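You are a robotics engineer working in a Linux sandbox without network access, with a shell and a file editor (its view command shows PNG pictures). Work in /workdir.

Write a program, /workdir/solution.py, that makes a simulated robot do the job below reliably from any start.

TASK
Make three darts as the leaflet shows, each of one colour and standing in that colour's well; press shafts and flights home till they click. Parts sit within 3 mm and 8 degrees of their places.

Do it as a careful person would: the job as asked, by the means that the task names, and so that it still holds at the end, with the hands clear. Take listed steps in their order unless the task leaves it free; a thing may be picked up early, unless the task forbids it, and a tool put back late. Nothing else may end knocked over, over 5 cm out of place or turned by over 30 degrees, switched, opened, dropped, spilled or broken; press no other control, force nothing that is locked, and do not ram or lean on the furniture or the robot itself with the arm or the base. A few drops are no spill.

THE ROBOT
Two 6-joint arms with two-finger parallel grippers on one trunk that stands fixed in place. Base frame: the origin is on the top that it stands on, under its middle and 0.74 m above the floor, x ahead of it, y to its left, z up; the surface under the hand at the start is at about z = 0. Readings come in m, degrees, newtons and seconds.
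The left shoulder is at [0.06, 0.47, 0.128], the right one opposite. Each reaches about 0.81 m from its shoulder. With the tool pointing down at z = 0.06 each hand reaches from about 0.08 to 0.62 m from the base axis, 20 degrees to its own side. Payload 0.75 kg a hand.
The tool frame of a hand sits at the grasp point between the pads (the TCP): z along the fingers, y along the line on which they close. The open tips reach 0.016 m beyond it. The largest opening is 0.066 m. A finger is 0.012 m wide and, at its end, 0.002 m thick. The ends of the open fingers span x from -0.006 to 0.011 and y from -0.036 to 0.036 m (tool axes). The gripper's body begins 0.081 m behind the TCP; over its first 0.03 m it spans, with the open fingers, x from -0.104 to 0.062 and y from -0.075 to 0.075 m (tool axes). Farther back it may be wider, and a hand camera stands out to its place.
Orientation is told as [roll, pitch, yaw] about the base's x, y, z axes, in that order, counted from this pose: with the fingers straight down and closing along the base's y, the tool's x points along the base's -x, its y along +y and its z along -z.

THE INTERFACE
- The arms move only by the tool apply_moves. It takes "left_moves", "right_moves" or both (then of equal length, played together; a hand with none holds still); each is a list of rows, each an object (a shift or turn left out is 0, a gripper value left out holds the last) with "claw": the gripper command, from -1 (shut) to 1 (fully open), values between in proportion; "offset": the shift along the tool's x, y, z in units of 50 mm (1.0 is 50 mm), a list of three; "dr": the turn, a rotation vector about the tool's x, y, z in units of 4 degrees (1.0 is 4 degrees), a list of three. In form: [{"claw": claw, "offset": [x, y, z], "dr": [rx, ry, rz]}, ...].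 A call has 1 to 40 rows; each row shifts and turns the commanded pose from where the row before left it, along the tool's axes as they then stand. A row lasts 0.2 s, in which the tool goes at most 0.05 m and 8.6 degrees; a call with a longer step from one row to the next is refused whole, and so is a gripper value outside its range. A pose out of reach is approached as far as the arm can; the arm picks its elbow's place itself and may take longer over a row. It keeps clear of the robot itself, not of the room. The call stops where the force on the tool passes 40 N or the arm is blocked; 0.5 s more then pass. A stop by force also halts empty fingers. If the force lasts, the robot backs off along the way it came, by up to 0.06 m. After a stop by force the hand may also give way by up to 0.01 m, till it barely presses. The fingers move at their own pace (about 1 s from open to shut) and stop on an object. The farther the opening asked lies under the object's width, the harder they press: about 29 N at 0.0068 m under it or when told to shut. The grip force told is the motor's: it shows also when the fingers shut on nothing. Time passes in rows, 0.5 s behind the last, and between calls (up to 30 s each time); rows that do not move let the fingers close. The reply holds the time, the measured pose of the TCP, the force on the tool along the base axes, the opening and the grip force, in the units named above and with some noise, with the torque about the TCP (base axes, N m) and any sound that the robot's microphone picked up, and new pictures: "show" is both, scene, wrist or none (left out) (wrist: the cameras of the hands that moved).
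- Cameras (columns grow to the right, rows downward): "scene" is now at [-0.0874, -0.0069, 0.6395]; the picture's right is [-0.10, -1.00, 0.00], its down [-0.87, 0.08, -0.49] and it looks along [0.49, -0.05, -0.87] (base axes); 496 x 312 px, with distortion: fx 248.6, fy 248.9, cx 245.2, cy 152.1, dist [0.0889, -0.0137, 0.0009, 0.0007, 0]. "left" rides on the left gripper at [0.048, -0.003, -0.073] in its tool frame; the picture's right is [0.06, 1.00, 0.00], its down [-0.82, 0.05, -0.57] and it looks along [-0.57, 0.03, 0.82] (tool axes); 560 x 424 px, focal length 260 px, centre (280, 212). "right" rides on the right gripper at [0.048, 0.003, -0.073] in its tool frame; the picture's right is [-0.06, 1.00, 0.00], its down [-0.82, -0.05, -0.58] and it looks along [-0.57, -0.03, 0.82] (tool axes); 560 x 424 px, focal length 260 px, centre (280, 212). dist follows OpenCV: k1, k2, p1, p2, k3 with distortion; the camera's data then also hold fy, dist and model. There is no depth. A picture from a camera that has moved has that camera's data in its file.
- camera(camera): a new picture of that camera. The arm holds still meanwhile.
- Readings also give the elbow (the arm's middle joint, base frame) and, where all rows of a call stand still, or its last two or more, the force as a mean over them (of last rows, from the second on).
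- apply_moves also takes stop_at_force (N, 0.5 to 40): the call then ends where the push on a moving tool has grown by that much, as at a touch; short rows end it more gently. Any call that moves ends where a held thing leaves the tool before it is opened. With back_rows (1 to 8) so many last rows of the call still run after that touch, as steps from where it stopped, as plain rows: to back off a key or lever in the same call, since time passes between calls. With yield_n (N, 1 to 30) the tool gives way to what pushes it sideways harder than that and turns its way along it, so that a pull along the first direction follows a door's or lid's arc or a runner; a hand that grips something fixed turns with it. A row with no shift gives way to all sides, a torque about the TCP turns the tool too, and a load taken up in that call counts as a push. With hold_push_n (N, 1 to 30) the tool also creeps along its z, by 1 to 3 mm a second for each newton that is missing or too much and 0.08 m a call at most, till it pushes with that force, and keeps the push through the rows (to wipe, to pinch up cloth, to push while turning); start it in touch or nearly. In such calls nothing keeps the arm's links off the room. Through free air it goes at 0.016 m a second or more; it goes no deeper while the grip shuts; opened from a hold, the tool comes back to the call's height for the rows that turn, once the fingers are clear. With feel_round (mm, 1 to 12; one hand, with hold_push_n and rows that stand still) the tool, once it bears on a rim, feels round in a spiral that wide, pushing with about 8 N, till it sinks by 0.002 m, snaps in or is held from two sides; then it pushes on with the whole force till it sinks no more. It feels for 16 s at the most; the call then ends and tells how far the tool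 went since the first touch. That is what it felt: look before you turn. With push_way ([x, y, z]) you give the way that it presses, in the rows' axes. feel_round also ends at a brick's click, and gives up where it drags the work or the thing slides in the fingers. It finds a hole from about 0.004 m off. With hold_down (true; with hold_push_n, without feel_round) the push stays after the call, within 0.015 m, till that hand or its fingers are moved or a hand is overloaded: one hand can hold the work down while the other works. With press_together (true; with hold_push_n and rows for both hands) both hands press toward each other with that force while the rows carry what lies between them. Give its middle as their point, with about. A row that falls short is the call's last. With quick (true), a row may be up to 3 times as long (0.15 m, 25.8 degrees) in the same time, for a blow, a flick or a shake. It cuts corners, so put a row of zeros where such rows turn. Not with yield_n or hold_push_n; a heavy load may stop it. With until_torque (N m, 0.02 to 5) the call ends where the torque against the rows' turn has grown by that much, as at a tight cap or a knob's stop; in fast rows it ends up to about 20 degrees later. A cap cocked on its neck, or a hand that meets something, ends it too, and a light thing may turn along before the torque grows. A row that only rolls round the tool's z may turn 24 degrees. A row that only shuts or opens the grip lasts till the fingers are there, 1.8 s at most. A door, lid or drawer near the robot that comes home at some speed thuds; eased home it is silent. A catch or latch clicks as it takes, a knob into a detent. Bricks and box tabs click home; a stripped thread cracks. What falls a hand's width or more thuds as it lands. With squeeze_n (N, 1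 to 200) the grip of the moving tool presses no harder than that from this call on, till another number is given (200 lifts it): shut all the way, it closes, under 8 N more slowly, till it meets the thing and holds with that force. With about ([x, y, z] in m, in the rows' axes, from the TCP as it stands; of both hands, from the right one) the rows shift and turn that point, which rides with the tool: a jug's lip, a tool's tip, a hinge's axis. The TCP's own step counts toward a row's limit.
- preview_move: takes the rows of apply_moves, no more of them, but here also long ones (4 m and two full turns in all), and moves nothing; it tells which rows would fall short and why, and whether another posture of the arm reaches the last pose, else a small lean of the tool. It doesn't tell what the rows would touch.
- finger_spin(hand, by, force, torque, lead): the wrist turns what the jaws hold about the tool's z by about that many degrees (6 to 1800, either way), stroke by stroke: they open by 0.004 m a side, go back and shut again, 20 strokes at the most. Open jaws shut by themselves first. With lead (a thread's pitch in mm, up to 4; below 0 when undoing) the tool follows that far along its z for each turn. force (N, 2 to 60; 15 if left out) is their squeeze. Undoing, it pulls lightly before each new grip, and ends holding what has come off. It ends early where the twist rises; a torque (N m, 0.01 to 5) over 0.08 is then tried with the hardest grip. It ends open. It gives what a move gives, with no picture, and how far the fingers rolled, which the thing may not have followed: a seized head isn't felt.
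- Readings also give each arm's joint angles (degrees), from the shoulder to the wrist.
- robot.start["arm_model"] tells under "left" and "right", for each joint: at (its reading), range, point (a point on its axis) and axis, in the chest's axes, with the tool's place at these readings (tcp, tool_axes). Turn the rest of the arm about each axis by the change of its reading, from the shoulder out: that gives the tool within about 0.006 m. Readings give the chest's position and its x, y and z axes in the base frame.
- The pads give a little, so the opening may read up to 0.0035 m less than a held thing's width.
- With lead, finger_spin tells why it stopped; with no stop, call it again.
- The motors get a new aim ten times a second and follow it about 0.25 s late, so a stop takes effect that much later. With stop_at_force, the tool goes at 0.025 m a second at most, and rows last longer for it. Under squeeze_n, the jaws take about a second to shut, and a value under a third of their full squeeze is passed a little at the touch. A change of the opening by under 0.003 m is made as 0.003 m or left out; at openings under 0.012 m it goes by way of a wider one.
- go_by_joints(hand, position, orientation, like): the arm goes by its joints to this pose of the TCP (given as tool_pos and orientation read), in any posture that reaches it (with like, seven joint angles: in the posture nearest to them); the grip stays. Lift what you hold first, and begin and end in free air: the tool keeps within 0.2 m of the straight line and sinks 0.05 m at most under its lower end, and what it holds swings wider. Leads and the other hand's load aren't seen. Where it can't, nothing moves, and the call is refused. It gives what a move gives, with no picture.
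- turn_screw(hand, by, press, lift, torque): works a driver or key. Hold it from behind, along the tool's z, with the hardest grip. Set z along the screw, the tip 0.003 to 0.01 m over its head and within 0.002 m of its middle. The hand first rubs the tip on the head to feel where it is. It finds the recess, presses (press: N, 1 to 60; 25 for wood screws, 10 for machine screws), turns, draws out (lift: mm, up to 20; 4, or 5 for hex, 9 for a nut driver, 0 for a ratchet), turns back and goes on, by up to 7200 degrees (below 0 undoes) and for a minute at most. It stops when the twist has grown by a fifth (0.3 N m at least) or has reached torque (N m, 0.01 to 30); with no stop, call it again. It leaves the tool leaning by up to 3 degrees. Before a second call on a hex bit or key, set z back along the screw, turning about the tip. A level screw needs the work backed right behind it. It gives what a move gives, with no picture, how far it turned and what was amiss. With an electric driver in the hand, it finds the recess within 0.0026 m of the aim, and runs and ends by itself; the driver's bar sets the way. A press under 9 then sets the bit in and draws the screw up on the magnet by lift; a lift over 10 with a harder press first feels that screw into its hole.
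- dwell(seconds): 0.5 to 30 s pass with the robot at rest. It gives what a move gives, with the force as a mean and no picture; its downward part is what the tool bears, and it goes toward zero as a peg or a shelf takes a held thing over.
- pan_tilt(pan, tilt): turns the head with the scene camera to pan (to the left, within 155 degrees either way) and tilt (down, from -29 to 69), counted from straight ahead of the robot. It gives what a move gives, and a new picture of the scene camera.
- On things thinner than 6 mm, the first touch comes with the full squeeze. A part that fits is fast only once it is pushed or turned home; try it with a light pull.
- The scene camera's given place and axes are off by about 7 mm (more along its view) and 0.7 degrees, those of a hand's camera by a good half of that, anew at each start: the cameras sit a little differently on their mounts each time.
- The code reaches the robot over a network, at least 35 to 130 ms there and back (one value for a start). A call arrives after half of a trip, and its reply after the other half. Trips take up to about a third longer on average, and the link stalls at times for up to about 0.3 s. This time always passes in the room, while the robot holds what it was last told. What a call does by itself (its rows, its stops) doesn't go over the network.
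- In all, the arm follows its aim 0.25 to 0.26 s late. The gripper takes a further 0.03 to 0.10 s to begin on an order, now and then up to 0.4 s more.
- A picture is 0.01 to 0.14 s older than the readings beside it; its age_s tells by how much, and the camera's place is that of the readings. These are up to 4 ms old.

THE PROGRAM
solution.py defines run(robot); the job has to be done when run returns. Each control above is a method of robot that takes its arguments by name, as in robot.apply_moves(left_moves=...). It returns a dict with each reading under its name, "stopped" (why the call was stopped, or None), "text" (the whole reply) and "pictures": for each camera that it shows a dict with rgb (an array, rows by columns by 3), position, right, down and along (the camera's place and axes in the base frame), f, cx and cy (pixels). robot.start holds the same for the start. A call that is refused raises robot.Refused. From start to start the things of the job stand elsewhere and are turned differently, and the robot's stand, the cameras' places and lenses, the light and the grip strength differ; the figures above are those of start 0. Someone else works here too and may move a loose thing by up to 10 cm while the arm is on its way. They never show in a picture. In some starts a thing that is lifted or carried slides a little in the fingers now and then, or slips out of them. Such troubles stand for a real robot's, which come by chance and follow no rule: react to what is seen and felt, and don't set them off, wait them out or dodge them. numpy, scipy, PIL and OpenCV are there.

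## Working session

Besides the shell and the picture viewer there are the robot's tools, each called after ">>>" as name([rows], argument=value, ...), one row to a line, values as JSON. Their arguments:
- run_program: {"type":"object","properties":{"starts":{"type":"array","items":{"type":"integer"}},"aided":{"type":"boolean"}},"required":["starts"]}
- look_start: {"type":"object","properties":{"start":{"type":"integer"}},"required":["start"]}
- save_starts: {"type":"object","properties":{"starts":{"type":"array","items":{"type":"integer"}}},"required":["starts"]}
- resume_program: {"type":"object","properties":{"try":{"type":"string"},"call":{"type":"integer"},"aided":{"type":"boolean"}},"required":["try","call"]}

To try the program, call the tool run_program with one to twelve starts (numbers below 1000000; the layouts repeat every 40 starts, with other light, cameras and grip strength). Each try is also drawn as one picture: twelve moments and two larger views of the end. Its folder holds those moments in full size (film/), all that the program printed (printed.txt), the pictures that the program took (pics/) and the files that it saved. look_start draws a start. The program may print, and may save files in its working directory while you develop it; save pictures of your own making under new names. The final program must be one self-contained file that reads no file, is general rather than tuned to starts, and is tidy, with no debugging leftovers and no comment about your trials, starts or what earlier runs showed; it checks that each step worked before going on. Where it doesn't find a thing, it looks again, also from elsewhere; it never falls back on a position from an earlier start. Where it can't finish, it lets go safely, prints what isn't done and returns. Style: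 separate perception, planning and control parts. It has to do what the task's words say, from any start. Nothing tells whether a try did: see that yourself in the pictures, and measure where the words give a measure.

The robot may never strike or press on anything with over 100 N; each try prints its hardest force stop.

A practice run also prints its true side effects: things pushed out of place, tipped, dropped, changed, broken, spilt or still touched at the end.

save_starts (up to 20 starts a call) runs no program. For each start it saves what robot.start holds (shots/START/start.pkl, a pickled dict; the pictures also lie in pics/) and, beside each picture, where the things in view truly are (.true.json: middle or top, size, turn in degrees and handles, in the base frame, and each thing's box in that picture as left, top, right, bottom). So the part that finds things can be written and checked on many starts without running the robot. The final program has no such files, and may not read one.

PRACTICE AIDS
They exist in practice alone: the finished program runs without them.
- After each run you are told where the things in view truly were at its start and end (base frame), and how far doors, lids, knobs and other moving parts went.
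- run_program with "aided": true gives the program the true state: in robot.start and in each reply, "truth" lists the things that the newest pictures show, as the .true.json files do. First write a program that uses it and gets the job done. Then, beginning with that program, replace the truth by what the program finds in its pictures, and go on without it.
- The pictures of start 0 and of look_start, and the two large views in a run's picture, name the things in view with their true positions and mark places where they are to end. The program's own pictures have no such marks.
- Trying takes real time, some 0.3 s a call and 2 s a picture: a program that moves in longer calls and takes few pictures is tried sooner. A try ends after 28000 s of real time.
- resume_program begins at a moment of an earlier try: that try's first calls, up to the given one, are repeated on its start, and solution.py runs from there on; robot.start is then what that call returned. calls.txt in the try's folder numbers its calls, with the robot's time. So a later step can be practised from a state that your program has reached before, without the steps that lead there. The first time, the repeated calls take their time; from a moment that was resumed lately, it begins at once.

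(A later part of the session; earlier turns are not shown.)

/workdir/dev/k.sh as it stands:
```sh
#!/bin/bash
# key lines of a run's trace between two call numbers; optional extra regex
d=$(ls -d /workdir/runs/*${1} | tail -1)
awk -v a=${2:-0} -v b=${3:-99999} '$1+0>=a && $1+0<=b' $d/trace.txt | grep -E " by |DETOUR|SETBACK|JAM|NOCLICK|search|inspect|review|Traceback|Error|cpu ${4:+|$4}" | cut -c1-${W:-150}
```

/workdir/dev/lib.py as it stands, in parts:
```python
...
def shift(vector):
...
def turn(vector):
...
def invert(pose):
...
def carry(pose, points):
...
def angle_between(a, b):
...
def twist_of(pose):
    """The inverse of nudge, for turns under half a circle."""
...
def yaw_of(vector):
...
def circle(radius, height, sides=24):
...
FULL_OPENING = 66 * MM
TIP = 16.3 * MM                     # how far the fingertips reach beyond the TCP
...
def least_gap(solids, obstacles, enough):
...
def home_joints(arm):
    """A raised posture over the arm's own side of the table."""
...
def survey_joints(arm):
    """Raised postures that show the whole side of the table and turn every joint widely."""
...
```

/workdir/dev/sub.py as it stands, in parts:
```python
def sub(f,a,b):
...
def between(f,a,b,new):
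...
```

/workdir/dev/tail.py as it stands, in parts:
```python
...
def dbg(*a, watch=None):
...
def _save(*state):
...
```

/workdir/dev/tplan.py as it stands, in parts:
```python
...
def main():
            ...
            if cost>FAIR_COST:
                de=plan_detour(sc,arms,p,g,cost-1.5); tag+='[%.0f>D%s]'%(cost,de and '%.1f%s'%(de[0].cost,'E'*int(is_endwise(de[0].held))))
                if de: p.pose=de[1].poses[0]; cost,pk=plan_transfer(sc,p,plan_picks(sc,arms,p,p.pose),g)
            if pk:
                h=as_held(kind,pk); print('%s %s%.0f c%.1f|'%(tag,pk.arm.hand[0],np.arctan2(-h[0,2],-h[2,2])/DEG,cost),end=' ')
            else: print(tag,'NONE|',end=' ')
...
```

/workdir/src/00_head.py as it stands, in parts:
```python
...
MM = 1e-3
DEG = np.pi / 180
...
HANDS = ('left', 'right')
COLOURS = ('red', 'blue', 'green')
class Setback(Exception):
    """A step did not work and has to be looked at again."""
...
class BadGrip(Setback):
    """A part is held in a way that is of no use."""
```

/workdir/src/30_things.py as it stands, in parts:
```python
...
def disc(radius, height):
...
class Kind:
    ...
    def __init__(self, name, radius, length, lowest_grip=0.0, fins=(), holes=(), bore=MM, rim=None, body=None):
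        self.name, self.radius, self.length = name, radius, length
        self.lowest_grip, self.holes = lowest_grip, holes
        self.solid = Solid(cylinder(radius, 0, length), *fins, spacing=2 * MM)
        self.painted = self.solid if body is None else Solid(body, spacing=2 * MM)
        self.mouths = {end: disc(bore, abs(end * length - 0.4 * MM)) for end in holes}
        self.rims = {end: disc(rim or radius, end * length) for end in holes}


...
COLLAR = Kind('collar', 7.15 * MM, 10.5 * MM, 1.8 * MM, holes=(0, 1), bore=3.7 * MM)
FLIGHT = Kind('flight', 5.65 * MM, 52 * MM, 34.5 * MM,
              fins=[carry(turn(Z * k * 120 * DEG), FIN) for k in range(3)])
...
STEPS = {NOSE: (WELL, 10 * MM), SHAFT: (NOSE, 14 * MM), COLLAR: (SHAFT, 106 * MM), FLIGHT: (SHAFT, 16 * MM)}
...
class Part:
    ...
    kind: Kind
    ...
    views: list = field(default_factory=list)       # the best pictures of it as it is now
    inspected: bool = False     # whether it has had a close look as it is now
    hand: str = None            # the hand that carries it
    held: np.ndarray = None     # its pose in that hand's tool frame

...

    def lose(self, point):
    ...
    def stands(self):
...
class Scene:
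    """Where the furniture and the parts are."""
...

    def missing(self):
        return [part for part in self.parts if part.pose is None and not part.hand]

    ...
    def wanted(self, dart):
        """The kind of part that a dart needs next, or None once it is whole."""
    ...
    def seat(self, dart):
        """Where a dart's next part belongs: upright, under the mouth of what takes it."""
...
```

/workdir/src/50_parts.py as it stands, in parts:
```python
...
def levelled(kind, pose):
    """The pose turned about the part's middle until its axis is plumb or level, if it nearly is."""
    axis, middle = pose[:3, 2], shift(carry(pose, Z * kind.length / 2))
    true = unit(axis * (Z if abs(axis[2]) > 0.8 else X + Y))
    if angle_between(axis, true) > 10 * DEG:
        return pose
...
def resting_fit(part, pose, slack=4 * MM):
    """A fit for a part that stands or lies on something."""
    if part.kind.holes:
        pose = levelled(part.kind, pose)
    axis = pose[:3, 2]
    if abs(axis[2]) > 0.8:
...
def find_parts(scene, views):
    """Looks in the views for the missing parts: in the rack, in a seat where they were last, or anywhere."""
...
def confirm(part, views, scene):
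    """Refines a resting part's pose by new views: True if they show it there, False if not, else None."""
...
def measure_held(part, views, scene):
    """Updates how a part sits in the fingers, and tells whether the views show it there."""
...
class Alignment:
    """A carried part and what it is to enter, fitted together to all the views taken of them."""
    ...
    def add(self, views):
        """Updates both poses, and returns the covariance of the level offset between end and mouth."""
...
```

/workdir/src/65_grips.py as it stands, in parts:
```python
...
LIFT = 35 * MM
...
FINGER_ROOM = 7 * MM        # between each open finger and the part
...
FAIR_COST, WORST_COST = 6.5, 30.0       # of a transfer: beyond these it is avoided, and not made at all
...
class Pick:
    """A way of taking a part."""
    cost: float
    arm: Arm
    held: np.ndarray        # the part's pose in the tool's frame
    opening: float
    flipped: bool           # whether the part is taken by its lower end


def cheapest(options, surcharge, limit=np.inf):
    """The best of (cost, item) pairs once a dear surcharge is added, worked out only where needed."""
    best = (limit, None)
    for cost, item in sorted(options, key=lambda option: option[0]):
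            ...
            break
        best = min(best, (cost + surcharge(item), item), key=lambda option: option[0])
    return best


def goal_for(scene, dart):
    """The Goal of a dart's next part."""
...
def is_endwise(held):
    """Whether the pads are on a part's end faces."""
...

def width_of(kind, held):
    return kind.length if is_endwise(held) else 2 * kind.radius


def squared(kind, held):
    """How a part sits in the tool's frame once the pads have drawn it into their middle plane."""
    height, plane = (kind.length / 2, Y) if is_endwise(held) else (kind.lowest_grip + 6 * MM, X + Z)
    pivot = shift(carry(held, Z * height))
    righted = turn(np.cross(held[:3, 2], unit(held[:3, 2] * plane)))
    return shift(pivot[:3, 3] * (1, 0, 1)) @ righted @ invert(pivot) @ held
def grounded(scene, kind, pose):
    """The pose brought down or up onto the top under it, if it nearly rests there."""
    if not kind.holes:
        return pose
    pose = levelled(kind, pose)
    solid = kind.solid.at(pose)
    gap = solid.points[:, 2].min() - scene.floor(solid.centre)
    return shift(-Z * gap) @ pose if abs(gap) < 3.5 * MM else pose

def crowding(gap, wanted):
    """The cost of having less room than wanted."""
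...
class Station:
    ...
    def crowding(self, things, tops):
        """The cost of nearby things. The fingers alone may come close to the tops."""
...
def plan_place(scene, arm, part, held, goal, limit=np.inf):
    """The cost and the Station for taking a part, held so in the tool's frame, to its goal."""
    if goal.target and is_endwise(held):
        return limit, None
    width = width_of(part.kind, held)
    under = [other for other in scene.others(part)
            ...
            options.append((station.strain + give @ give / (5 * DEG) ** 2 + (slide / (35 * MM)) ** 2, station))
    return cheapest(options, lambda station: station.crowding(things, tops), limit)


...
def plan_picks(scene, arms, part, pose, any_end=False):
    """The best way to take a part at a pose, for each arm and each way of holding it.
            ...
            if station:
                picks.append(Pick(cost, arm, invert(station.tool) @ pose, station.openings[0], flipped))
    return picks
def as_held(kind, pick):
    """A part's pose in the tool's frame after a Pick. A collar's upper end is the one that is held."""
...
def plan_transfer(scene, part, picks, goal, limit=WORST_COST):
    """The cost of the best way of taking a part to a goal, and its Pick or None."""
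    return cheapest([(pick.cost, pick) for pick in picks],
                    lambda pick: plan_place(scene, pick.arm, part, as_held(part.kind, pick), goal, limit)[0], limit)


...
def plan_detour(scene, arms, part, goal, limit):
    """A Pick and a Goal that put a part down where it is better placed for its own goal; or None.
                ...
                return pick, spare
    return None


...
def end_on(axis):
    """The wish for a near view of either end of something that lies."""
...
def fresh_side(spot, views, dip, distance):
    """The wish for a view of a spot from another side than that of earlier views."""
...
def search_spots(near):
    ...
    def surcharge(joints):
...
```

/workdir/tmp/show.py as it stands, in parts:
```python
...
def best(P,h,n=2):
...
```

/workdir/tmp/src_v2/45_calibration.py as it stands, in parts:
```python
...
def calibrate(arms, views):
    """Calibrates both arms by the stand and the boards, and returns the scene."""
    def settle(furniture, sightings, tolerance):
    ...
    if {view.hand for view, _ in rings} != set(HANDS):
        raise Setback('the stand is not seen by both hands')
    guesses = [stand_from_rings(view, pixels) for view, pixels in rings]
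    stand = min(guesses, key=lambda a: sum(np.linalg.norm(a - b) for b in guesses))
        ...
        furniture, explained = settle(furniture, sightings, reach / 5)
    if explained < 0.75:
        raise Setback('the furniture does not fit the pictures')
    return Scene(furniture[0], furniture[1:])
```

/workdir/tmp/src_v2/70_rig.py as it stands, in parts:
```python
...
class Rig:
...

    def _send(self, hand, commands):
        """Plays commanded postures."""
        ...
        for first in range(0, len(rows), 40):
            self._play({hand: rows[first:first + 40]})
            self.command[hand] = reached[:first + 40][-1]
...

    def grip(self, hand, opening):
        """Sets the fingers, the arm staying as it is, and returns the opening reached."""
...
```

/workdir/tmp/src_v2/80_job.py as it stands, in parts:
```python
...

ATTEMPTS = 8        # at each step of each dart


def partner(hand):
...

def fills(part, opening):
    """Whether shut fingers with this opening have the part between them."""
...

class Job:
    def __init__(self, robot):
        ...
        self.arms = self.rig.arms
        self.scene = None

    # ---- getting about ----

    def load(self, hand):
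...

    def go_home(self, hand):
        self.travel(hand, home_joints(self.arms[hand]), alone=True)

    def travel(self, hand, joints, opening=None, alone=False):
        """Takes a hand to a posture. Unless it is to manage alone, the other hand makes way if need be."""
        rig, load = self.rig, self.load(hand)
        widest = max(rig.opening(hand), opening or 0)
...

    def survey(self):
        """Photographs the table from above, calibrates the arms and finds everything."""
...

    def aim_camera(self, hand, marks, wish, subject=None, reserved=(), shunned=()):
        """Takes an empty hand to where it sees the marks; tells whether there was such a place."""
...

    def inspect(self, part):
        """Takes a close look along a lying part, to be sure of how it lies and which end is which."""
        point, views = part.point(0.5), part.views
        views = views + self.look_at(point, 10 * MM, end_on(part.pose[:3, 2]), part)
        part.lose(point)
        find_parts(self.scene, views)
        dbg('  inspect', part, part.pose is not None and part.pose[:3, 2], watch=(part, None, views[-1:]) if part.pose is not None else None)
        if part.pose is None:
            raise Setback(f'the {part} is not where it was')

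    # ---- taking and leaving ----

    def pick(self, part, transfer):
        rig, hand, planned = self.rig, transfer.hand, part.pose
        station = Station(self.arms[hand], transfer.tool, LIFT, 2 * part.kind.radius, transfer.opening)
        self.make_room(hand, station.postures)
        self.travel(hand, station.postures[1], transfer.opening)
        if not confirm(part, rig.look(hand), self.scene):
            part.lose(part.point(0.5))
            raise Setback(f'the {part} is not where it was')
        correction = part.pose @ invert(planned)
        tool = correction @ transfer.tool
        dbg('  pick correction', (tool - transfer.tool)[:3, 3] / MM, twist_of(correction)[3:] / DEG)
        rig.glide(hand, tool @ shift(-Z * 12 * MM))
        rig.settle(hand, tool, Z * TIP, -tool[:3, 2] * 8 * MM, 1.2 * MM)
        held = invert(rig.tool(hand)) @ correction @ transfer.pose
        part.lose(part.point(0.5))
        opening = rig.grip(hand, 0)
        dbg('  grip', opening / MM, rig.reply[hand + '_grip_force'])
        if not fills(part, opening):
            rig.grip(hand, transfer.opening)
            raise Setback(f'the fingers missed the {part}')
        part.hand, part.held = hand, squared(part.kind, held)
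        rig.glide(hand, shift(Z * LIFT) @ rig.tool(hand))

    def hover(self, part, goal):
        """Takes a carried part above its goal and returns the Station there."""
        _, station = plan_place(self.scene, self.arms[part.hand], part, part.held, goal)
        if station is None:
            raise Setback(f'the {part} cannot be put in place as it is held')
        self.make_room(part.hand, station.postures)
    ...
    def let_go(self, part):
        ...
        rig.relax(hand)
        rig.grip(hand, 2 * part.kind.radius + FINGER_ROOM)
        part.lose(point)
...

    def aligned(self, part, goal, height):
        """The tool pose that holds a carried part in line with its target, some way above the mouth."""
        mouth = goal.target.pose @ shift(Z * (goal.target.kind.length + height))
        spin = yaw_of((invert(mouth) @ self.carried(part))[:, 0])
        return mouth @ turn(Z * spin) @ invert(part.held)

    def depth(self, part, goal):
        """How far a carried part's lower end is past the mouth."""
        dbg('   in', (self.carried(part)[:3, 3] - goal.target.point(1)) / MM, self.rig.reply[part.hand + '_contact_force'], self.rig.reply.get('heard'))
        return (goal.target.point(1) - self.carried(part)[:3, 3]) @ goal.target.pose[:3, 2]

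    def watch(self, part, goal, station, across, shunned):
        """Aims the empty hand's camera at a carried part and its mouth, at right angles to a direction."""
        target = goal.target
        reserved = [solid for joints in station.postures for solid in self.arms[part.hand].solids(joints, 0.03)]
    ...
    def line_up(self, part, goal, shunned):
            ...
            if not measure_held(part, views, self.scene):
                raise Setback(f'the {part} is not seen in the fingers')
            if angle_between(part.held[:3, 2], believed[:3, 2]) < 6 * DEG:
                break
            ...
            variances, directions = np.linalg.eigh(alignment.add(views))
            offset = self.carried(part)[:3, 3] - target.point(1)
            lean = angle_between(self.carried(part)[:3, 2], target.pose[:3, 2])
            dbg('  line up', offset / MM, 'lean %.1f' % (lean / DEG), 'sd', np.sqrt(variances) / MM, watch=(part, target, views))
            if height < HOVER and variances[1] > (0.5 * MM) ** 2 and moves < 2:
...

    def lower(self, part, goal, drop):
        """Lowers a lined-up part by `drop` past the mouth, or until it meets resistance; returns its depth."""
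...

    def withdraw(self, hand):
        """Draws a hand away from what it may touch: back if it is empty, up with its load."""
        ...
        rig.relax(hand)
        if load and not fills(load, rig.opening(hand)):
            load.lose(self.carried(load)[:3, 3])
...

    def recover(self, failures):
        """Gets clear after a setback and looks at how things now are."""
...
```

```bash
cd /workdir; cat > tmp/e.py <<'E'
from sub import *
f='src/30_things.py'
sub(f,'''        self.lowest_grip, self.holes = lowest_grip, holes
''','''        self.lowest_grip, self.holes, self.rim = lowest_grip, holes, rim or radius
''')
sub(f,"disc(rim or radius, end * length)","disc(self.rim, end * length)")
sub(f,'''    inspected: bool = False     # whether it has had a close look as it is now
''','''    inspected: bool = False     # whether it has had a close look as it is now
    unclicked: bool = False     # whether it is in its socket but was not heard to click
''')
sub(f,'''    def missing(self):
''','''    def take_over(self, earlier):
        """Carries the darts of an earlier scene over; they go along with their stand."""
        for part, before in zip(self.parts, earlier.parts):
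            part.last = before.last if before.pose is None else before.point(0.5)
            if before.dart:
                part.dart, part.unclicked = before.dart, before.unclicked
                part.pose = self.stand @ invert(earlier.stand) @ before.pose

    def missing(self):
''')
f='src/50_parts.py'
sub(f,'''    """The pose turned about the part's middle until its axis is plumb or level, if it nearly is."""
''','''    """The pose of a short part turned about its middle until it is plumb or level, if it nearly is."""
''')
sub(f,"    if angle_between(axis, true) > 10 * DEG:","    if not kind.holes or angle_between(axis, true) > 10 * DEG:")
sub(f,'''    if part.kind.holes:
        pose = levelled(part.kind, pose)
''','''    pose = levelled(part.kind, pose)
''')
f='src/65_grips.py'
between(f,'''    cost: float
    arm: Arm''','def cheapest','''    cost: float
    station: 'Station'
    held: np.ndarray        # the part's pose in the tool's frame
    flipped: bool           # whether the part is taken by its lower end


''')
sub(f,'''    if not kind.holes:
        return pose
    pose = levelled(kind, pose)
''','''    pose = levelled(kind, pose)
''')
sub(f,"if abs(gap) < 3.5 * MM else pose","if kind.holes and abs(gap) < 3.5 * MM else pose")
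sub(f,"Pick(cost, arm, invert(station.tool) @ pose, station.openings[0], flipped)","Pick(cost, station, invert(station.tool) @ pose, flipped)")
sub(f,'''    return cheapest([(pick.cost, pick) for pick in picks],
                    lambda pick: plan_place(scene, pick.arm, part, as_held(part.kind, pick), goal, limit)[0], limit)
''','''    def surcharge(pick):
        return plan_place(scene, pick.station.arm, part, as_held(part.kind, pick), goal, limit - pick.cost)[0]

    return cheapest([(pick.cost, pick) for pick in picks], surcharge, limit)
''')
sub(f,'''    return cheapest(options, lambda station: station.crowding(things, tops), limit)
''','''    return cheapest(options, lambda station: station.crowding(things, tops), limit)
''')
sub(f,'''        best = min(best, (cost + surcharge(item), item), key=lambda option: option[0])
    return best
''','''        best = min(best, (cost + surcharge(item), item), key=lambda option: option[0])
    return (np.inf, None) if best[1] is None else best
''')
sub(f,'''    """The best of (cost, item) pairs once a dear surcharge is added, worked out only where needed."""
''','''    """The best of (cost, item) pairs under a limit once a surcharge is added, which is dear to work out."""
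''')
sub(f,"        return limit, None\n","        return np.inf, None\n")
sub(f,'''def width_of(kind, held):
    return kind.length if is_endwise(held) else 2 * kind.radius
''','''def width_of(kind, held):
    return kind.length if is_endwise(held) else 2 * kind.radius


def fills(kind, held, opening):
    """Whether shut fingers with this opening have a part between them as expected."""
    width = width_of(kind, held)
    return width - 2 * (kind.radius - kind.rim) - 3.5 * MM < opening < width + 2 * MM
''')
f='src/70_rig.py'
sub(f,'''    def _send(self, hand, commands):''','''    def _send(self, hand, commands, **options):''')
sub(f,"self._play({hand: rows[first:first + 40]})","self._play({hand: rows[first:first + 40]}, **options)")
between(f,'    def grip(self','','''    def grip(self, hand, opening, squeeze=200):
        """Sets the fingers, the arm staying as it is, and returns the opening reached."""
        self.asked[hand] = opening
        self._send(hand, [self.command[hand]], squeeze_n=squeeze)
        self.freedom[hand] = 0
        return self.opening(hand)


''')
f='src/80_job.py'
between(f,'def fills(','class Job','')
between(f,'    def survey(self):','    def aim_camera','''    def overview(self, aside):
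        """Views from raised postures all over the table, with the waists turned a little aside."""
        rig, views = self.rig, []
        for hand, arm in self.arms.items():
            for joints in survey_joints(arm) + np.r_[aside, np.zeros(5)]:
                with contextlib.suppress(NoWay):
                    if self.scene is None and rig.reaches(hand, [joints]):
                        rig.follow(hand, [joints])
                    elif self.scene and least_gap(arm.solids(joints, FULL_OPENING), self.obstacles(hand), 1) > 0.025:
                        self.travel(hand, joints, FULL_OPENING)
                    else:
                        continue
                    views += rig.look(hand)
        return views

    def survey(self):
        """Photographs the table with both hands, calibrates the arms and finds everything anew."""
        views = []
        for aside in (0, 6 * DEG, -6 * DEG):
            for hand in HANDS:
                self.go_home(hand)
            fresh = self.overview(aside)
            self.rig.balance(fresh)
            views += fresh
            arms = copy.deepcopy(self.arms)
            if scene := calibrate(arms, views):
                break
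        else:
            raise Setback('the stand and the boards are not found')
        self.arms.update(arms)
        if self.scene:
            scene.take_over(self.scene)
        self.scene = scene
        self.check_darts(views)
        find_parts(scene, views)
        dbg('  survey', scene.stand[:3, 3] / MM, [str(part) for part in scene.missing()])

    def check_darts(self, views):
        """Strikes off the darts that are no longer seen in their wells. A lone nose is merely loose again."""
        for dart in COLOURS:
            parts = [part for part in self.scene.parts if part.dart == dart]
            if parts and confirm(parts[:2][-1], views, self.scene) is False:
                dbg('  review: gone', dart)
                if len(parts) == 1:
                    parts[0].lose(parts[0].point(0.5))
                else:
                    self.spoilt.add(dart)

''')
sub(f,'''        self.scene = None

''','''        self.scene = None
        self.spoilt = set()     # darts that have left their wells

''')
sub(f,'''    def go_home(self, hand):
        self.travel(hand, home_joints(self.arms[hand]), alone=True)
''','''    def go_home(self, hand):
        if self.scene:
            self.travel(hand, home_joints(self.arms[hand]), alone=True)
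        else:
            self.rig.follow(hand, [home_joints(self.arms[hand])])
''')
between(f,'    def inspect(self','    def hover','''    def inspect(self, part):
        """Takes a close look along a lying part, to be sure of how it lies and which end is which."""
        point = part.point(0.5)
        views = self.look_at(point, 10 * MM, end_on(part.pose[:3, 2]), part)
        if confirm(part, views, self.scene) is not False:
            views = list(dict.fromkeys(part.views + views))
        part.lose(point)
        find_parts(self.scene, views)
        dbg('  inspect', part, part.pose is not None and part.pose[:3, 2], watch=(part, None, views[-1:]) if part.pose is not None else None)
        if part.pose is None:
            raise Setback(f'the {part} is not where it was')

    # ---- taking and leaving ----

    def pick(self, part, pick):
        """Takes a part, after a last look at it from just behind the grip."""
        rig, kind, station = self.rig, part.kind, pick.station
        hand = station.arm.hand
        self.make_room(hand, station.postures)
        self.travel(hand, station.postures[1], station.openings[0])
        if not confirm(part, rig.look(hand), self.scene):
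            part.lose(part.point(0.5))
            raise Setback(f'the {part} is not where it was')
        tool = levelled(kind, part.pose) @ invert(pick.held)
        dbg('  pick correction', (tool - station.tool)[:3, 3] / MM, twist_of(tool @ invert(station.tool))[3:] / DEG)
        rig.glide(hand, tool @ shift(-Z * 12 * MM))
        rig.settle(hand, tool, Z * TIP, -tool[:3, 2] * 8 * MM, 1.2 * MM)
        held = squared(kind, invert(rig.tool(hand)) @ tool @ as_held(kind, pick))
        part.lose(part.point(0.5))
        opening = rig.grip(hand, 0)
        dbg('  grip', opening / MM, rig.reply[hand + '_grip_force'])
        if not fills(kind, held, opening):
            rig.grip(hand, station.openings[0])
            raise Setback(f'the fingers missed the {part}')
        part.hand, part.held = hand, held
        rig.glide(hand, shift(Z * LIFT) @ rig.tool(hand))

''')
sub(f,"raise Setback(f'the {part} cannot be put in place as it is held')","raise BadGrip(f'the {part} cannot be put in place as it is held')")
sub(f,"raise Setback(f'the {part} is not seen in the fingers')","raise BadGrip(f'the {part} is not seen in the fingers')")
sub(f,"rig.grip(hand, 2 * part.kind.radius + FINGER_ROOM)","rig.grip(hand, width_of(part.kind, part.held) + FINGER_ROOM)")
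between(f,'    def aligned(','    def watch(','''    def aligned(self, part, goal, height):
        """The tool pose that holds a carried part upright, some way above its mouth."""
        spin = turn(Z * yaw_of(self.carried(part)[:, 0]))
        return shift(goal.target.point(1) + Z * height) @ spin @ invert(part.held)

    def offset(self, part, goal):
        """From the mouth to a carried part's lower end."""
        return self.carried(part)[:3, 3] - goal.target.point(1)

    def depth(self, part, goal):
        dbg('   in', self.offset(part, goal) / MM, self.rig.reply[part.hand + '_contact_force'], self.rig.reply[part.hand + '_grip_force'], self.rig.reply.get('heard'))
        return -self.offset(part, goal)[2]

''')
sub(f,"believed[:3, 2]) < 6 * DEG","believed[:3, 2]) < 4 * DEG")
sub(f,'''            offset = self.carried(part)[:3, 3] - target.point(1)
            lean = angle_between(self.carried(part)[:3, 2], target.pose[:3, 2])
''','''            offset, lean = self.offset(part, goal), angle_between(self.carried(part)[:3, 2], Z)
''')
between(f,'    def lower(','    def withdraw(','''    def lower(self, part, goal, drop, free):
        """Lowers a lined-up part by `drop` past the mouth, or until it meets resistance; returns its depth.

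        `free` is the lift force felt in free air. Once a collar is threaded it is
        held so lightly that it turns with the shaft instead of wedging on it.
        """
        rig, hand, start = self.rig, part.hand, self.rig.tool(part.hand)
        first = depth = self.depth(part, goal)
        aim, eased = MM, False
        while aim < drop + 6 * MM and not (eased and depth > drop - 2 * MM):
            aim += np.clip(min(depth, (drop - depth) / 1.5), 3 * MM, 20 * MM)
            with contextlib.suppress(NoWay):
                rig.glide(hand, shift(-Z * (aim - first)) @ start, step=max(2.5 * MM, depth / 5), freedom=0)
            depth = self.depth(part, goal)
            expected = goal.pressed or depth > drop - 4 * MM
            if part.kind is COLLAR and depth > ENTERED and not eased:
                eased = rig.grip(hand, 0, squeeze=3)
            elif rig.lift_force(hand) > free + (3.5 if expected else 6) or aim > depth + 7 * MM:
                break
        return depth

    def press(self, part, goal, free, clicks):
        """Pushes a part down ever harder, until the robot's count of clicks is reached or it will not go in."""
        rig, hand, line = self.rig, part.hand, self.aligned(part, goal, 0)
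        depth = self.depth(part, goal)
        for _ in range(16):
            force = rig.lift_force(hand) - free
            astray = np.linalg.norm(self.offset(part, goal)[:2]) > 7 * MM or depth > goal.depth + 8 * MM
            if rig.clicks >= clicks or astray or force > (28 if depth > 5 * MM else 8):
                break
            rig.push(hand, shift(-Z * depth) @ line, -3 * Z)
            depth = self.depth(part, goal)

    def has_entered(self, part, goal):
        """Takes the push off a part and looks whether its lower end is inside the mouth."""
        self.rig.relax(part.hand)
        views = self.rig.look(part.hand, partner(part.hand))
        if measure_held(part, views, self.scene):
            with contextlib.suppress(Setback):
                Alignment(part, goal.target, self.scene).add(views)
        dbg('  entered?', self.offset(part, goal) / MM, watch=(part, goal.target, views))
        return self.depth(part, goal) > ENTERED / 2 and np.linalg.norm(self.offset(part, goal)[:2]) < 3 * MM

    def drive(self, part, goal, station):
        """Takes a lined-up part down to its seat, pressing it if it has to click; tells whether it has entered."""
        rig, host = self.rig, goal.target
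        free, clicks = rig.lift_force(part.hand), rig.clicks + 1 + host.unclicked
        slide = (station.tool @ part.held - goal.poses[0])[2, 3] if part.kind is COLLAR else 0
        depth = self.lower(part, goal, goal.depth - max(slide, 0), free)
        if not goal.pressed:
            return depth > (ENTERED if part.kind is COLLAR else 0.65 * goal.depth)
        for _ in range(3):
            self.press(part, goal, free, clicks)
            if rig.clicks >= clicks:
                break
            if rig.clicks < clicks - host.unclicked and not self.has_entered(part, goal):
                return False
        part.unclicked = rig.clicks < clicks
        host.unclicked &= part.unclicked
        return True

    def insert(self, part, dart):
        """Puts a carried part in its place on a dart, and makes sure that it is there."""
        rig, scene, hand, shunned = self.rig, self.scene, part.hand, []
        for _ in range(4):
            goal = goal_for(scene, dart)
            station = self.line_up(part, goal, shunned)
            _save(self, part, goal, station)
            if self.drive(part, goal, station):
                break
            dbg('  JAM', part)
            self.withdraw(hand)
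        else:
            raise Setback(f'the {part} does not go in')
        seated = scene.seat(dart) @ turn(Z * yaw_of(self.carried(part)[:, 0]))
        self.let_go(part)
        if goal.pressed and not part.unclicked:
            part.pose, part.dart = seated, dart
        else:
            views = rig.look(hand, partner(hand))
            find_parts(scene, views)
            self.search(part, [seated[:3, 3]])
            dbg('  placed', part, part.dart, 'NOCLICK' * goal.pressed, watch=(part, goal.target, views))
        if scene.wanted(dart) is part.kind:
            raise Setback(f'the {part} did not end in its place')

    # ---- the steps ----

    def fetch(self, kind, dart):
        """Picks up a dart's next part, by way of a spare spot if it lies awkwardly, and returns it."""
        scene, goal = self.scene, goal_for(self.scene, dart)
        choice = [part for part in scene.parts
                  if part.kind is kind and not part.dart and part.colour in (dart, 'brass')]
        for detours_left in (2, 1, 0):
            for part in choice:
                if part.pose is not None and not part.stands() and kind is not FLIGHT and not part.inspected:
                    self.inspect(part)
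                    part.inspected = True
            plans = [(*plan_transfer(scene, part, plan_picks(scene, self.arms, part, part.pose), goal), part)
                     for part in choice if part.pose is not None]
            if not plans:
                raise Setback(f'the {choice[0]} is not found')
            cost, pick, part = min(plans, key=lambda plan: plan[0])
            detour = (detours_left and cost > FAIR_COST
                      and plan_detour(scene, self.arms, part, goal, min(cost - 1.5, WORST_COST)))
            if detour:
                dbg(part, 'DETOUR', cost, detour[0].cost, is_endwise(detour[0].held))
                self.pick(part, detour[0])
                self.set_down(part, detour[1])
                self.search(part, [part.last])
            elif pick:
                dbg(part, 'by', pick.station.arm.hand, 'cost %.1f' % cost, 'tilt', angle_between(Z, -as_held(kind, pick)[:3, 2]) / DEG)
                self.pick(part, pick)
                return part
            else:
                break
        raise Setback(f'no hand can take the {choice[0]} to its place')

''')
sub(f,"if load and not fills(load, rig.opening(hand)):","if load and not fills(load.kind, load.held, rig.opening(hand)):")
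between(f,'    def recover(','','''    def recover(self, setback, failures):
        """Gets clear after a setback and looks at how things now are, the more thoroughly the more often it came."""
        afresh = failures % 2 == 0
        for hand in HANDS:
            self.withdraw(hand)
            if afresh or isinstance(setback, BadGrip):
                self.unload(hand)
        for part in self.scene.missing():
            if part.last is not None:
                self.search(part, [part.last])
        if len(self.free_hands(0 * Z)) == 2 and (afresh or self.scene.missing()):
            self.survey()
        for part in self.scene.missing() if failures == 3 else ():
            self.search(part, search_spots(self.scene.stand[:3, 3] if part.last is None else part.last))

    def assemble(self):
        """Takes the leaflet's steps in order, each for all three darts."""
        failures, trouble = Counter(), None
        while steps := [(kind, dart) for kind in STEPS for dart in COLOURS[::-1] if dart not in self.spoilt
                        and self.scene.wanted(dart) is kind and failures[kind, dart] < ATTEMPTS]:
            kind, dart = steps[0]
            try:
                if trouble:
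                    self.recover(*trouble)
                    trouble = None
                    continue
                _save(self)
                for hand in HANDS:
                    if (load := self.load(hand)) and (load.kind is not kind or load.colour not in (dart, 'brass')):
                        self.unload(hand)
                self.insert(self.load('left') or self.load('right') or self.fetch(kind, dart), dart)
            except Setback as setback:
                print(f'Setback with the {dart} dart: {setback}.')
                dbg('SETBACK', dart, kind.name, setback)
                failures[kind, dart] += 1
                trouble = None if trouble else (setback, failures[kind, dart])

    def finish(self):
        """Empties the hands, takes a last look at the darts and gets clear of them."""
        def last_look(hand):
            middle = carry(self.scene.stand, Z * 0.1)
            if self.aim_camera(hand, middle + circle(60 * MM, 0, 8), fresh_side(middle, [], 28 * DEG, 0.26)):
                self.check_darts(self.rig.look(hand))

        for action, hand in itertools.product((self.unload, last_look, self.go_home), HANDS):
            try:
                action(hand)
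            except Setback as setback:
                print(f'Setback at the end: {setback}.')

    def shortcomings(self):
        """What is not done, in words."""
        for dart in COLOURS:
            if dart in self.spoilt:
                yield f'the {dart} dart is no longer seen in its well'
            elif kind := self.scene.wanted(dart):
                yield f'the {dart} dart still needs its {kind.name}'
        yield from (f'the {part} was not heard to click' for part in self.scene.parts if part.unclicked)


def run(robot):
    job = Job(robot)
    try:
        job.survey()
    except Setback as setback:
        print(f'Not done: no dart is made, since {setback}.')
        return
    job.assemble()
    job.finish()
    print('\\n'.join(f'Not done: {lack}.' for lack in job.shortcomings()) or 'All three darts are made.')
''')
sub(f,'''ATTEMPTS = 8        # at each step of each dart
''','''ATTEMPTS = 8            # at each step of each dart
ENTERED = 3.5 * MM      # a part that is this far past a mouth is in it
''')
f='src/45_calibration.py'
sub(f,"        raise Setback('the stand is not seen by both hands')\n","        return None\n")
sub(f,'''    if explained < 0.75:
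        raise Setback('the furniture does not fit the pictures')
    return Scene(furniture[0], furniture[1:])''','''    dbg('  explained', explained)
    return Scene(furniture[0], furniture[1:]) if explained > 0.75 else None''')
sub(f,'''"""Calibrates both arms by the stand and the boards, and returns the scene."""''','''"""Calibrates both arms by the stand and the boards; returns the scene, or None if they are not found."""''')
E
dev/py tmp/e.py; sed -i 's/pk.arm.hand/pk.station.arm.hand/; s/g,cost-1.5)/g,min(cost-1.5,30))/' dev/tplan.py; dev/build.sh sol dev/tail.py; cd dev; cat tcal.py | head -12;  python tplan.py ../runs/015_start{0,6}
```

```text
import os; os.environ['OMP_NUM_THREADS']='1'
import sys; sys.path.insert(0,'/workdir/dev')
import lib
from lib import *
from truth import layout
import pickle,time
np.set_printoptions(precision=1,suppress=True,linewidth=220)
def load(d):
    log=pickle.load(open(d+'/log.pkl','rb')); arms={h:Arm(h) for h in HANDS}
    views=[View(r,r['hand'],arms,1) for r in log]
    g={h:colour_gains([v.image for v in views if v.hand==h]) for h in HANDS}
    for v in views: v.balance(g[v.hand])
5_start0 gN l24 c0.1| bN l0 c0.0| rN l0 c0.0| gS l24 c0.7| bS l12 c0.4| rS l0 c0.3| gC r0 c2.3| bC_[7>D3.7] r90 c2.9| rC r24 c2.4| gF_ r54 c3.2| bF_ l-44 c2.6| rF_[13>D0.2] r44 c2.6| 12s
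5_start6 gN l24 c0.0| bN_[inf>D1.6E] l64 c3.4| rN l0 c0.0| gS l34 c1.1| bS l12 c0.4| rS l0 c0.3| gC_ r90 c6.3| bC r0 c2.3| rC r24 c2.4| gF_ l-44 c4.6| bF_ r64 c5.3| rF_[24>D0.1] r44 c2.0| 9s
```

>>> run_program(starts=[2,3,6,5], aided=true)

```text
start 2: the program ran to its end; ended at 1985 s after 1472 calls; force stops 0; side effects: none; picture: runs/027_start2/film.png
truly, at the start (base frame, m): dart stand middle [0.248, -0.022, 0.016], turned -83.0 degrees; red dart nose middle [0.38, 0.018, 0.014], turned -21.0 degrees; brass collar middle [0.397, -0.256, 0.015], turned 167.0 degrees; blue dart nose middle [0.489, 0.276, 0.009], turned 98.0 degrees; brass collar middle [0.372, -0.083, 0.006], turned -27.0 degrees; green dart nose middle [0.402, 0.065, 0.014], turned -74.0 degrees; brass collar middle [0.191, -0.311, 0.015], turned 138.0 degrees; red dart shaft middle [0.377, 0.182, 0.071], turned -92.0 degrees; red dart flight middle [0.245, -0.289, 0.023], turned -51.0 degrees; blue dart shaft middle [0.381, 0.311, 0.071], turned -92.0 degrees; blue dart flight middle [0.425, -0.337, 0.023], turned -17.0 degrees; green dart shaft middle [0.379, 0.246, 0.071], turned -92.0 degrees; green dart flight middle [0.252, -0.436, 0.014], turned 26.0 degrees; flight board middle [0.304, -0.283, 0.011], turned -92.0 degrees; shaft board middle [0.319, 0.248, 0.017], turned -92.0 degrees; dart leaflet middle [0.557, -0.025, 0.133], turned -92.0 degrees
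truly, at the end (base frame, m): dart stand middle [0.248, -0.022, 0.016], turned -83.0 degrees; red dart nose middle [0.239, 0.052, 0.036], turned -23.0 degrees; brass collar middle [0.257, -0.097, 0.056], turned 48.0 degrees; blue dart nose middle [0.249, -0.022, 0.036], turned -25.0 degrees; brass collar middle [0.249, -0.022, 0.056], turned -146.0 degrees; green dart nose middle [0.258, -0.097, 0.036], turned -178.0 degrees; brass collar middle [0.249, -0.022, 0.067], turned 138.0 degrees; red dart shaft middle [0.239, 0.052, 0.096], turned -29.0 degrees; red dart flight middle [0.245, -0.289, 0.023], turned -51.0 degrees; blue dart shaft middle [0.249, -0.022, 0.096], turned -165.0 degrees; blue dart flight middle [0.251, -0.019, 0.166], turned 142.0 degrees; green dart shaft middle [0.258, -0.097, 0.096], turned 178.0 degrees; green dart flight middle [0.26, -0.094, 0.166], turned 139.0 degrees; flight board middle [0.304, -0.283, 0.011], turned -92.0 degrees; shaft board middle [0.318, 0.249, 0.017], turned -92.0 degrees; dart leaflet middle [0.557, -0.025, 0.133], turned -92.0 degrees
Setback with the blue dart: the brass collar did not end in its place.
Setback with the red dart: the brass collar is not where it was.
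Setback with the red dart: the brass collar is not found.
Setback with the red dart: the brass collar is not found.
Setback with the red dart: the brass collar is not found.
Setback with the red dart: the brass collar is not found.
Setback with the red dart: the brass collar is not found.
Setback with the red dart: the brass collar is not found.
Setback with the red dart: the brass collar is not found.
Not done: the red dart still needs its collar.

start 3: the program ran to its end; ended at 621 s after 455 calls; force stops 0; side effects: dt flight green is still touched; picture: runs/027_start3/film.png
truly, at the start (base frame, m): dart stand middle [0.289, -0.007, 0.016], turned -96.0 degrees; red dart nose middle [0.177, 0.062, 0.014], turned -142.0 degrees; blue dart nose middle [0.207, 0.328, 0.023], turned 43.0 degrees; green dart nose middle [0.169, 0.249, 0.009], turned 81.0 degrees; red dart shaft middle [0.396, 0.187, 0.071], turned -90.0 degrees; red dart flight middle [0.183, -0.34, 0.012], turned 35.0 degrees; blue dart shaft middle [0.397, 0.317, 0.071], turned -90.0 degrees; blue dart flight middle [0.346, -0.24, 0.023], turned 47.0 degrees; green dart shaft middle [0.397, 0.252, 0.071], turned -90.0 degrees; green dart flight middle [0.412, 0.029, 0.014], turned -71.0 degrees; shaft board middle [0.336, 0.253, 0.017], turned -90.0 degrees; dart leaflet middle [0.582, -0.014, 0.133], turned -90.0 degrees; flight board middle [0.335, -0.279, 0.011], turned -90.0 degrees
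truly, at the end (base frame, m): dart stand middle [0.289, -0.007, 0.016], turned -96.0 degrees; red dart nose middle [0.298, 0.067, 0.036], turned -129.0 degrees; brass collar middle [0.29, -0.008, 0.056], turned -120.0 degrees; blue dart nose middle [0.289, -0.008, 0.036], turned 89.0 degrees; brass collar middle [0.298, 0.067, 0.056], turned -57.0 degrees; green dart nose middle [0.281, -0.082, 0.036], turned 169.0 degrees; brass collar middle [0.282, -0.082, 0.056], turned 113.0 degrees; red dart shaft middle [0.298, 0.067, 0.096], turned 147.0 degrees; red dart flight middle [0.183, -0.34, 0.012], turned 35.0 degrees; blue dart shaft middle [0.289, -0.008, 0.096], turned -16.0 degrees; blue dart flight middle [0.346, -0.24, 0.023], turned 47.0 degrees; green dart shaft middle [0.282, -0.082, 0.096], turned -152.0 degrees; green dart flight middle [0.294, -0.073, 0.174], turned 85.0 degrees; flight board middle [0.335, -0.279, 0.011], turned -90.0 degrees; shaft board middle [0.336, 0.253, 0.017], turned -90.0 degrees; dart leaflet middle [0.582, -0.014, 0.133], turned -90.0 degrees
Setback with the blue dart: the blue nose cannot be put in place as it is held.
Setback with the red dart: the red nose cannot be put in place as it is held.
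Setback with the green dart: the left hand finds no clear way.
The green flight has slipped out of the fingers.
elf.load('right') or self.fetch(kind, dart), dart)
    ~~~~~~~~~~~^^^^^^^^^^^^^^^^^^^^^^^^^^^^^^^^^^^^^^^^^^^^^^^^^^^^^^^^^^^^^^^^^^^^^^^^^
  File "solution.py", line 2142, in insert
    station = self.line_up(part, goal, shunned)
  File "solution.py", line 2048, in line_up
    rig, hand, watcher, target = self.rig, part.hand, partner(part.hand), goal.target
                                                      ~~~~~~~^^^^^^^^^^^
  File "solution.py", line 1819, in partner
    return HANDS[1 - HANDS.index(hand)]
                     ~~~~~~~~~~~^^^^^^
ValueError: tuple.index(x): x not in tuple

start 6: the program ran to its end; ended at 746 s after 517 calls; force stops 0; side effects: none; picture: runs/027_start6/film.png
truly, at the start (base frame, m): dart stand middle [0.295, -0.024, 0.016], turned -80.0 degrees; red dart nose middle [0.297, 0.393, 0.014], turned -163.0 degrees; brass collar middle [0.404, -0.17, 0.006], turned 142.0 degrees; blue dart nose middle [0.478, 0.212, 0.009], turned 87.0 degrees; brass collar middle [0.348, -0.46, 0.006], turned -112.0 degrees; green dart nose middle [0.408, 0.004, 0.014], turned 75.0 degrees; brass collar middle [0.186, -0.429, 0.007], turned -179.0 degrees; red dart shaft middle [0.36, 0.167, 0.071], turned -89.0 degrees; red dart flight middle [0.195, -0.359, 0.023], turned -73.0 degrees; blue dart shaft middle [0.358, 0.297, 0.071], turned -89.0 degrees; blue dart flight middle [0.428, -0.295, 0.023], turned 93.0 degrees; green dart shaft middle [0.359, 0.232, 0.071], turned -89.0 degrees; green dart flight middle [0.402, -0.088, 0.014], turned 152.0 degrees; shaft board middle [0.299, 0.231, 0.017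], turned -89.0 degrees; flight board middle [0.307, -0.3, 0.011], turned -89.0 degrees; dart leaflet middle [0.549, -0.031, 0.133], turned -89.0 degrees
truly, at the end (base frame, m): dart stand middle [0.295, -0.025, 0.016], turned -80.0 degrees; red dart nose middle [0.282, 0.049, 0.036], turned -72.0 degrees; brass collar middle [0.295, -0.025, 0.056], turned -111.0 degrees; blue dart nose middle [0.295, -0.025, 0.036], turned -8.0 degrees; brass collar middle [0.309, -0.098, 0.056], turned -53.0 degrees; green dart nose middle [0.309, -0.098, 0.036], turned -164.0 degrees; brass collar middle [0.282, 0.049, 0.056], turned 81.0 degrees; red dart shaft middle [0.282, 0.049, 0.096], turned -45.0 degrees; red dart flight middle [0.278, 0.052, 0.166], turned -135.0 degrees; blue dart shaft middle [0.295, -0.025, 0.096], turned 134.0 degrees; blue dart flight middle [0.299, -0.022, 0.166], turned 126.0 degrees; green dart shaft middle [0.309, -0.098, 0.096], turned -1.0 degrees; green dart flight middle [0.313, -0.101, 0.166], turned 58.0 degrees; flight board middle [0.307, -0.3, 0.011], turned -89.0 degrees; shaft board middle [0.298, 0.231, 0.017], turned -89.0 degrees; dart leaflet middle [0.549, -0.031, 0.133], turned -89.0 degrees
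Setback with the green dart: the green nose is not where it was.
Setback with the red dart: the right hand finds no clear way.
All three darts are made.

start 5: the program ran to its end; ended at 1145 s after 831 calls; force stops 1, the hardest at 40 N; side effects: none; picture: runs/027_start5/film.png
truly, at the start (base frame, m): dart stand middle [0.259, -0.019, 0.016], turned -88.0 degrees; red dart nose middle [0.174, -0.065, 0.014], turned 16.0 degrees; brass collar middle [0.419, -0.123, 0.006], turned 111.0 degrees; blue dart nose middle [0.425, 0.373, 0.014], turned 82.0 degrees; brass collar middle [0.362, -0.041, 0.006], turned 112.0 degrees; green dart nose middle [0.332, 0.185, 0.023], turned -70.0 degrees; brass collar middle [0.314, -0.495, 0.006], turned 81.0 degrees; red dart shaft middle [0.38, 0.173, 0.071], turned -90.0 degrees; red dart flight middle [0.336, -0.121, 0.014], turned 80.0 degrees; blue dart shaft middle [0.38, 0.303, 0.071], turned -90.0 degrees; blue dart flight middle [0.422, -0.233, 0.023], turned 96.0 degrees; green dart shaft middle [0.38, 0.238, 0.071], turned -90.0 degrees; green dart flight middle [0.183, -0.372, 0.023], turned -102.0 degrees; flight board middle [0.32, -0.293, 0.011], turned -90.0 degrees; shaft board middle [0.32, 0.238, 0.017], turned -90.0 degrees; dart leaflet middle [0.566, -0.028, 0.133], turned -90.0 degrees
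truly, at the end (base frame, m): dart stand middle [0.259, -0.019, 0.016], turned -88.0 degrees; red dart nose middle [0.257, 0.056, 0.036], turned 4.0 degrees; brass collar middle [0.257, 0.056, 0.056], turned 34.0 degrees; blue dart nose middle [0.259, -0.018, 0.036], turned 172.0 degrees; brass collar middle [0.259, -0.018, 0.056], turned -56.0 degrees; green dart nose middle [0.261, -0.094, 0.036], turned 170.0 degrees; brass collar middle [0.262, -0.093, 0.056], turned 166.0 degrees; red dart shaft middle [0.257, 0.056, 0.096], turned -60.0 degrees; red dart flight middle [0.26, 0.06, 0.166], turned 140.0 degrees; blue dart shaft middle [0.259, -0.018, 0.096], turned -89.0 degrees; blue dart flight middle [0.255, -0.016, 0.166], turned -120.0 degrees; green dart shaft middle [0.261, -0.094, 0.096], turned -32.0 degrees; green dart flight middle [0.098, -0.347, 0.014], turned -106.0 degrees; flight board middle [0.32, -0.293, 0.011], turned -90.0 degrees; shaft board middle [0.319, 0.238, 0.017], turned -90.0 degrees; dart leaflet middle [0.566, -0.028, 0.133], turned -90.0 degrees
Setback with the green dart: a move was stopped: stopped in row 2 (right hand): the force on the tool passed its limit at 40 N (the readings are from after the stop); the commanded pose is now the measured one.
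Setback with the green dart: a move was stopped: stopped in row 6 (right hand): the held thing left the tool; the commanded pose is now the measured one.
The green flight has slipped out of the fingers.
Setback with the green dart: the green flight is not found.
Setback with the green dart: the right hand finds no clear way.
Setback with the green dart: the right hand finds no clear way.
Setback with the green dart: the right hand finds no clear way.
Setback with the green dart: the right hand finds no clear way.
Setback with the green dart: the right hand finds no clear way.
Not done: the green dart still needs its flight.
```

```bash
cd /workdir; dev/k.sh 027_start2 0 520 "placed|survey" | head -40; echo; dev/k.sh 027_start3 0 999 "entered|placed"; echo; dev/k.sh 027_start5 300 620 "entered|grip|correction"|head -40
```

```text
  56  63.6   survey [242.8 -23.6   0. ] []
  56  63.6 green nose by right cost 0.0 tilt 24.00
  77 104.2   JAM green nose
  96 125.7   placed green nose green  | err [-5.2 -1.   0.1] t0 | err [-5.2 -1.4  0.1] t0 REL [-0.   0.4 -0. ]
  99 130.4   inspect blue nose [1.  0.2 0. ] | err [-5.9 -0.9 -0.2] t90
  99 130.4 blue nose DETOUR 9.31 1.35 False
 119 159.9   search blue nose [453.6 397.8  25. ] 1 [440.7 401.4   8.4] None
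 122 164.9   inspect blue nose [-1.   0.2 -0.1] | err [-5.9 -0.8 -0.4] t90
 122 164.9 blue nose by left cost 4.4 tilt 64.00
 148 206.9   placed blue nose blue  | err [-6.2 -0.6  0.1] t0 | err [-5.5 -1.5  1. ] t0 REL [-0.8  0.9 -0.9]
 148 206.9 red nose by left cost 0.0 tilt 12.00
 170 241.9   JAM red nose
 197 277.8   placed red nose red  | err [-5.2 -1.1  0.1] t0 | err [-4.7 -1.   1.9] t0 REL [-0.5 -0.1 -1.9]
 197 277.8 green shaft by left cost 0.7 tilt 24.00
 229 326.2 blue shaft by left cost 0.4 tilt 12.00
 264 374.0 red shaft by left cost 0.2 tilt 0.00
 293 410.0 brass collar by right cost 1.6 tilt 44.00
 331 481.0   placed brass collar green  | err [-5.4 -3.4 -1.5] t0 | err [-5.5 -3.4 -0.8] t0 REL [ 0.1 -0.1 -0.8]
 331 481.0 brass collar by right cost 2.3 tilt 0.00
 370 539.9   placed brass collar None  | err [-4.6  0.1  0.3] t0 | err [-6.8 -0.7  0. ] t0 REL [2.3 0.8 0.2]
 370 539.9 SETBACK blue collar the brass collar did not end in its place
 373 543.2 brass collar by right cost 2.3 tilt 0.00
 411 603.6   placed brass collar blue  | err [-5.5 -1.  -0.8] t0 | err [-6.5 -1.3 -0. ] t0 REL [ 1.   0.3 -0.8]
 411 603.6 brass collar by right cost 4.8 tilt 76.00
 416 617.8 SETBACK red collar the brass collar is not where it was
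 421 623.2   search brass collar [243.4 -22.9  57. ] 1 False None
 424 628.8   search brass collar [243.4 -22.9  57. ] 2 False None
 427 633.8   search brass collar [243.4 -22.9  57. ] 3 False None
 485 698.9   survey [242.9 -24.    0. ] ['brass collar']
 485 698.9 SETBACK red collar the brass collar is not found
 490 708.3   search brass collar [243.4 -22.9  57. ] 1 False None
 493 712.6   search brass collar [243.4 -22.9  57. ] 2 False None
 496 717.9   search brass collar [243.4 -22.9  57. ] 3 False None
cpu 175 s, clock 1985

  59  72.4   inspect green nose [-1.   0.3 -0. ] | err [ 0.9  0.3 -0.2] t90
  59  72.4 green nose DETOUR inf 0.05 False
  76  97.4   search green nose [135.7 186.6  25. ] 1 [143.3 199.6   8.4] None
  79 101.5   inspect green nose [0.4 0.9 0. ] | err [ 1.  -0.5 -0.4] t90
  79 101.5 green nose by left cost 5.3 tilt 64.00
 103 138.9   placed green nose green  | err [-0.4 -1.8  0.1] t0 | err [-0.5 -1.7  0.1] t0 REL [ 0.1 -0.1 -0. ]
 103 138.9 blue nose by left cost 0.0 tilt 12.00
 123 167.0   JAM blue nose
 125 168.7 SETBACK blue nose the blue nose cannot be put in place as it is held
 138 182.1   search blue nose [218.   99.9  25. ] 1 [218.   99.5  14. ] None
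 138 182.1 blue nose by left cost 0.0 tilt 0.00
 168 218.2   placed blue nose blue  | err [ 1.  -2.3  0.1] t0 | err [-0.3 -1.8  0.6] t0 REL [ 1.3 -0.4 -0.5]
 168 218.2 red nose by left cost 0.0 tilt 0.00
 183 238.8   JAM red nose
 185 240.5 SETBACK red nose the red nose cannot be put in place as it is held
 200 255.8   search red nose [190.7  99.8  25. ] 1 [190.9 100.1  13.9] None
 200 255.8 red nose by left cost 0.0 tilt 0.00
 224 288.4   placed red nose red  | err [ 1.5 -0.7  0.1] t0 | err [ 1.5 -2.1  0.4] t0 REL [ 0.   1.3 -0.4]
 224 288.4 green shaft by left cost 0.7 tilt 24.00
 256 335.8 blue shaft by left cost 0.4 tilt 12.00
 284 377.4 red shaft by left cost 0.3 tilt 0.00
 313 418.4   inspect brass collar [ 1.  -0.1 -0. ] | err [ 0.3 -2.4  0.2] t90
 313 418.4 brass collar by right cost 1.9 tilt 44.00
 345 463.4   placed brass collar green  | err [-0.6 -2.4 -1.5] t0 | err [ 0.3 -2.5 -0.7] t0 REL [-0.9  0.  -0.8]
 345 463.4 brass collar by right cost 1.9 tilt 76.00
 385 521.5   placed brass collar blue  | err [ 0.5 -2.3 -1.3] t180 | err [ 0.5 -1.8 -0.5] t0 REL [ 0.  -0.5 -0.8]
 385 521.5 brass collar by left cost 2.3 tilt 0.00
 421 575.4   placed brass collar red  | err [-0.6 -1.7 -1.4] t0 | err [-0.4 -1.6 -0.7] t0 REL [-0.2 -0.1 -0.8]
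 421 575.4 green flight by right cost 6.0 tilt 76.00
 421 575.4 SETBACK green flight the left hand finds no clear way
 424 580.2 green flight by right cost 6.0 tilt 76.00
 454 620.3   entered? [-0.6  2.3 -1.5] | err [-9.4 -7.1  5.7] t30 | err [ 0.3 -1.6 -0.5] t0 REL [-9.7 -5.4  6.2]
 454 620.3   JAM green flight
Traceback (most recent call last):
ValueError: tuple.index(x): x not in tuple
cpu 55 s, clock 621

 316 469.5 brass collar by right cost 2.3 tilt 0.00
 321 483.9   pick correction [-0.3 -0.4 -1.7] [-0. -0.  0.]
 327 493.5   grip 13.50 33.20
 359 542.9 brass collar by left cost 1.6 tilt 44.00
 364 554.3   pick correction [ 0.2 -0.6  0. ] [ 0. -0.  0.]
 369 562.0   grip 13.50 32.80
 399 608.6   JAM brass collar
 432 650.0 green flight DETOUR 8.15 0.99 False
 435 656.4   pick correction [ 0.2 -0.2 -0.4] [-0.1  0.5 -0. ]
 440 664.2   grip 11.40 33.00
 441 665.2 SETBACK green flight a move was stopped: stopped in row 2 (right hand): the force on the tool passed its limit at 40 N (the readings are fr
 446 670.4 SETBACK green flight a move was stopped: stopped in row 6 (right hand): the held thing left the tool; the commanded pose is now the measure
 451 674.3   search green flight [ 167.6 -307.2   25. ] 1 [  61.  -358.7   14.5] None
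 509 741.6 SETBACK green flight the green flight is not found
 514 751.2   search green flight [  61.  -358.7   25. ] 1 [  99.1 -345.8    8.1] None
 514 751.2 green flight by right cost 3.7 tilt 34.00
 518 754.7 SETBACK green flight the right hand finds no clear way
 578 819.7 green flight by right cost 3.5 tilt 44.00
 582 827.3 SETBACK green flight the right hand finds no clear way
 584 829.0 green flight by right cost 3.5 tilt 44.00
 588 830.5 SETBACK green flight the right hand finds no clear way
```

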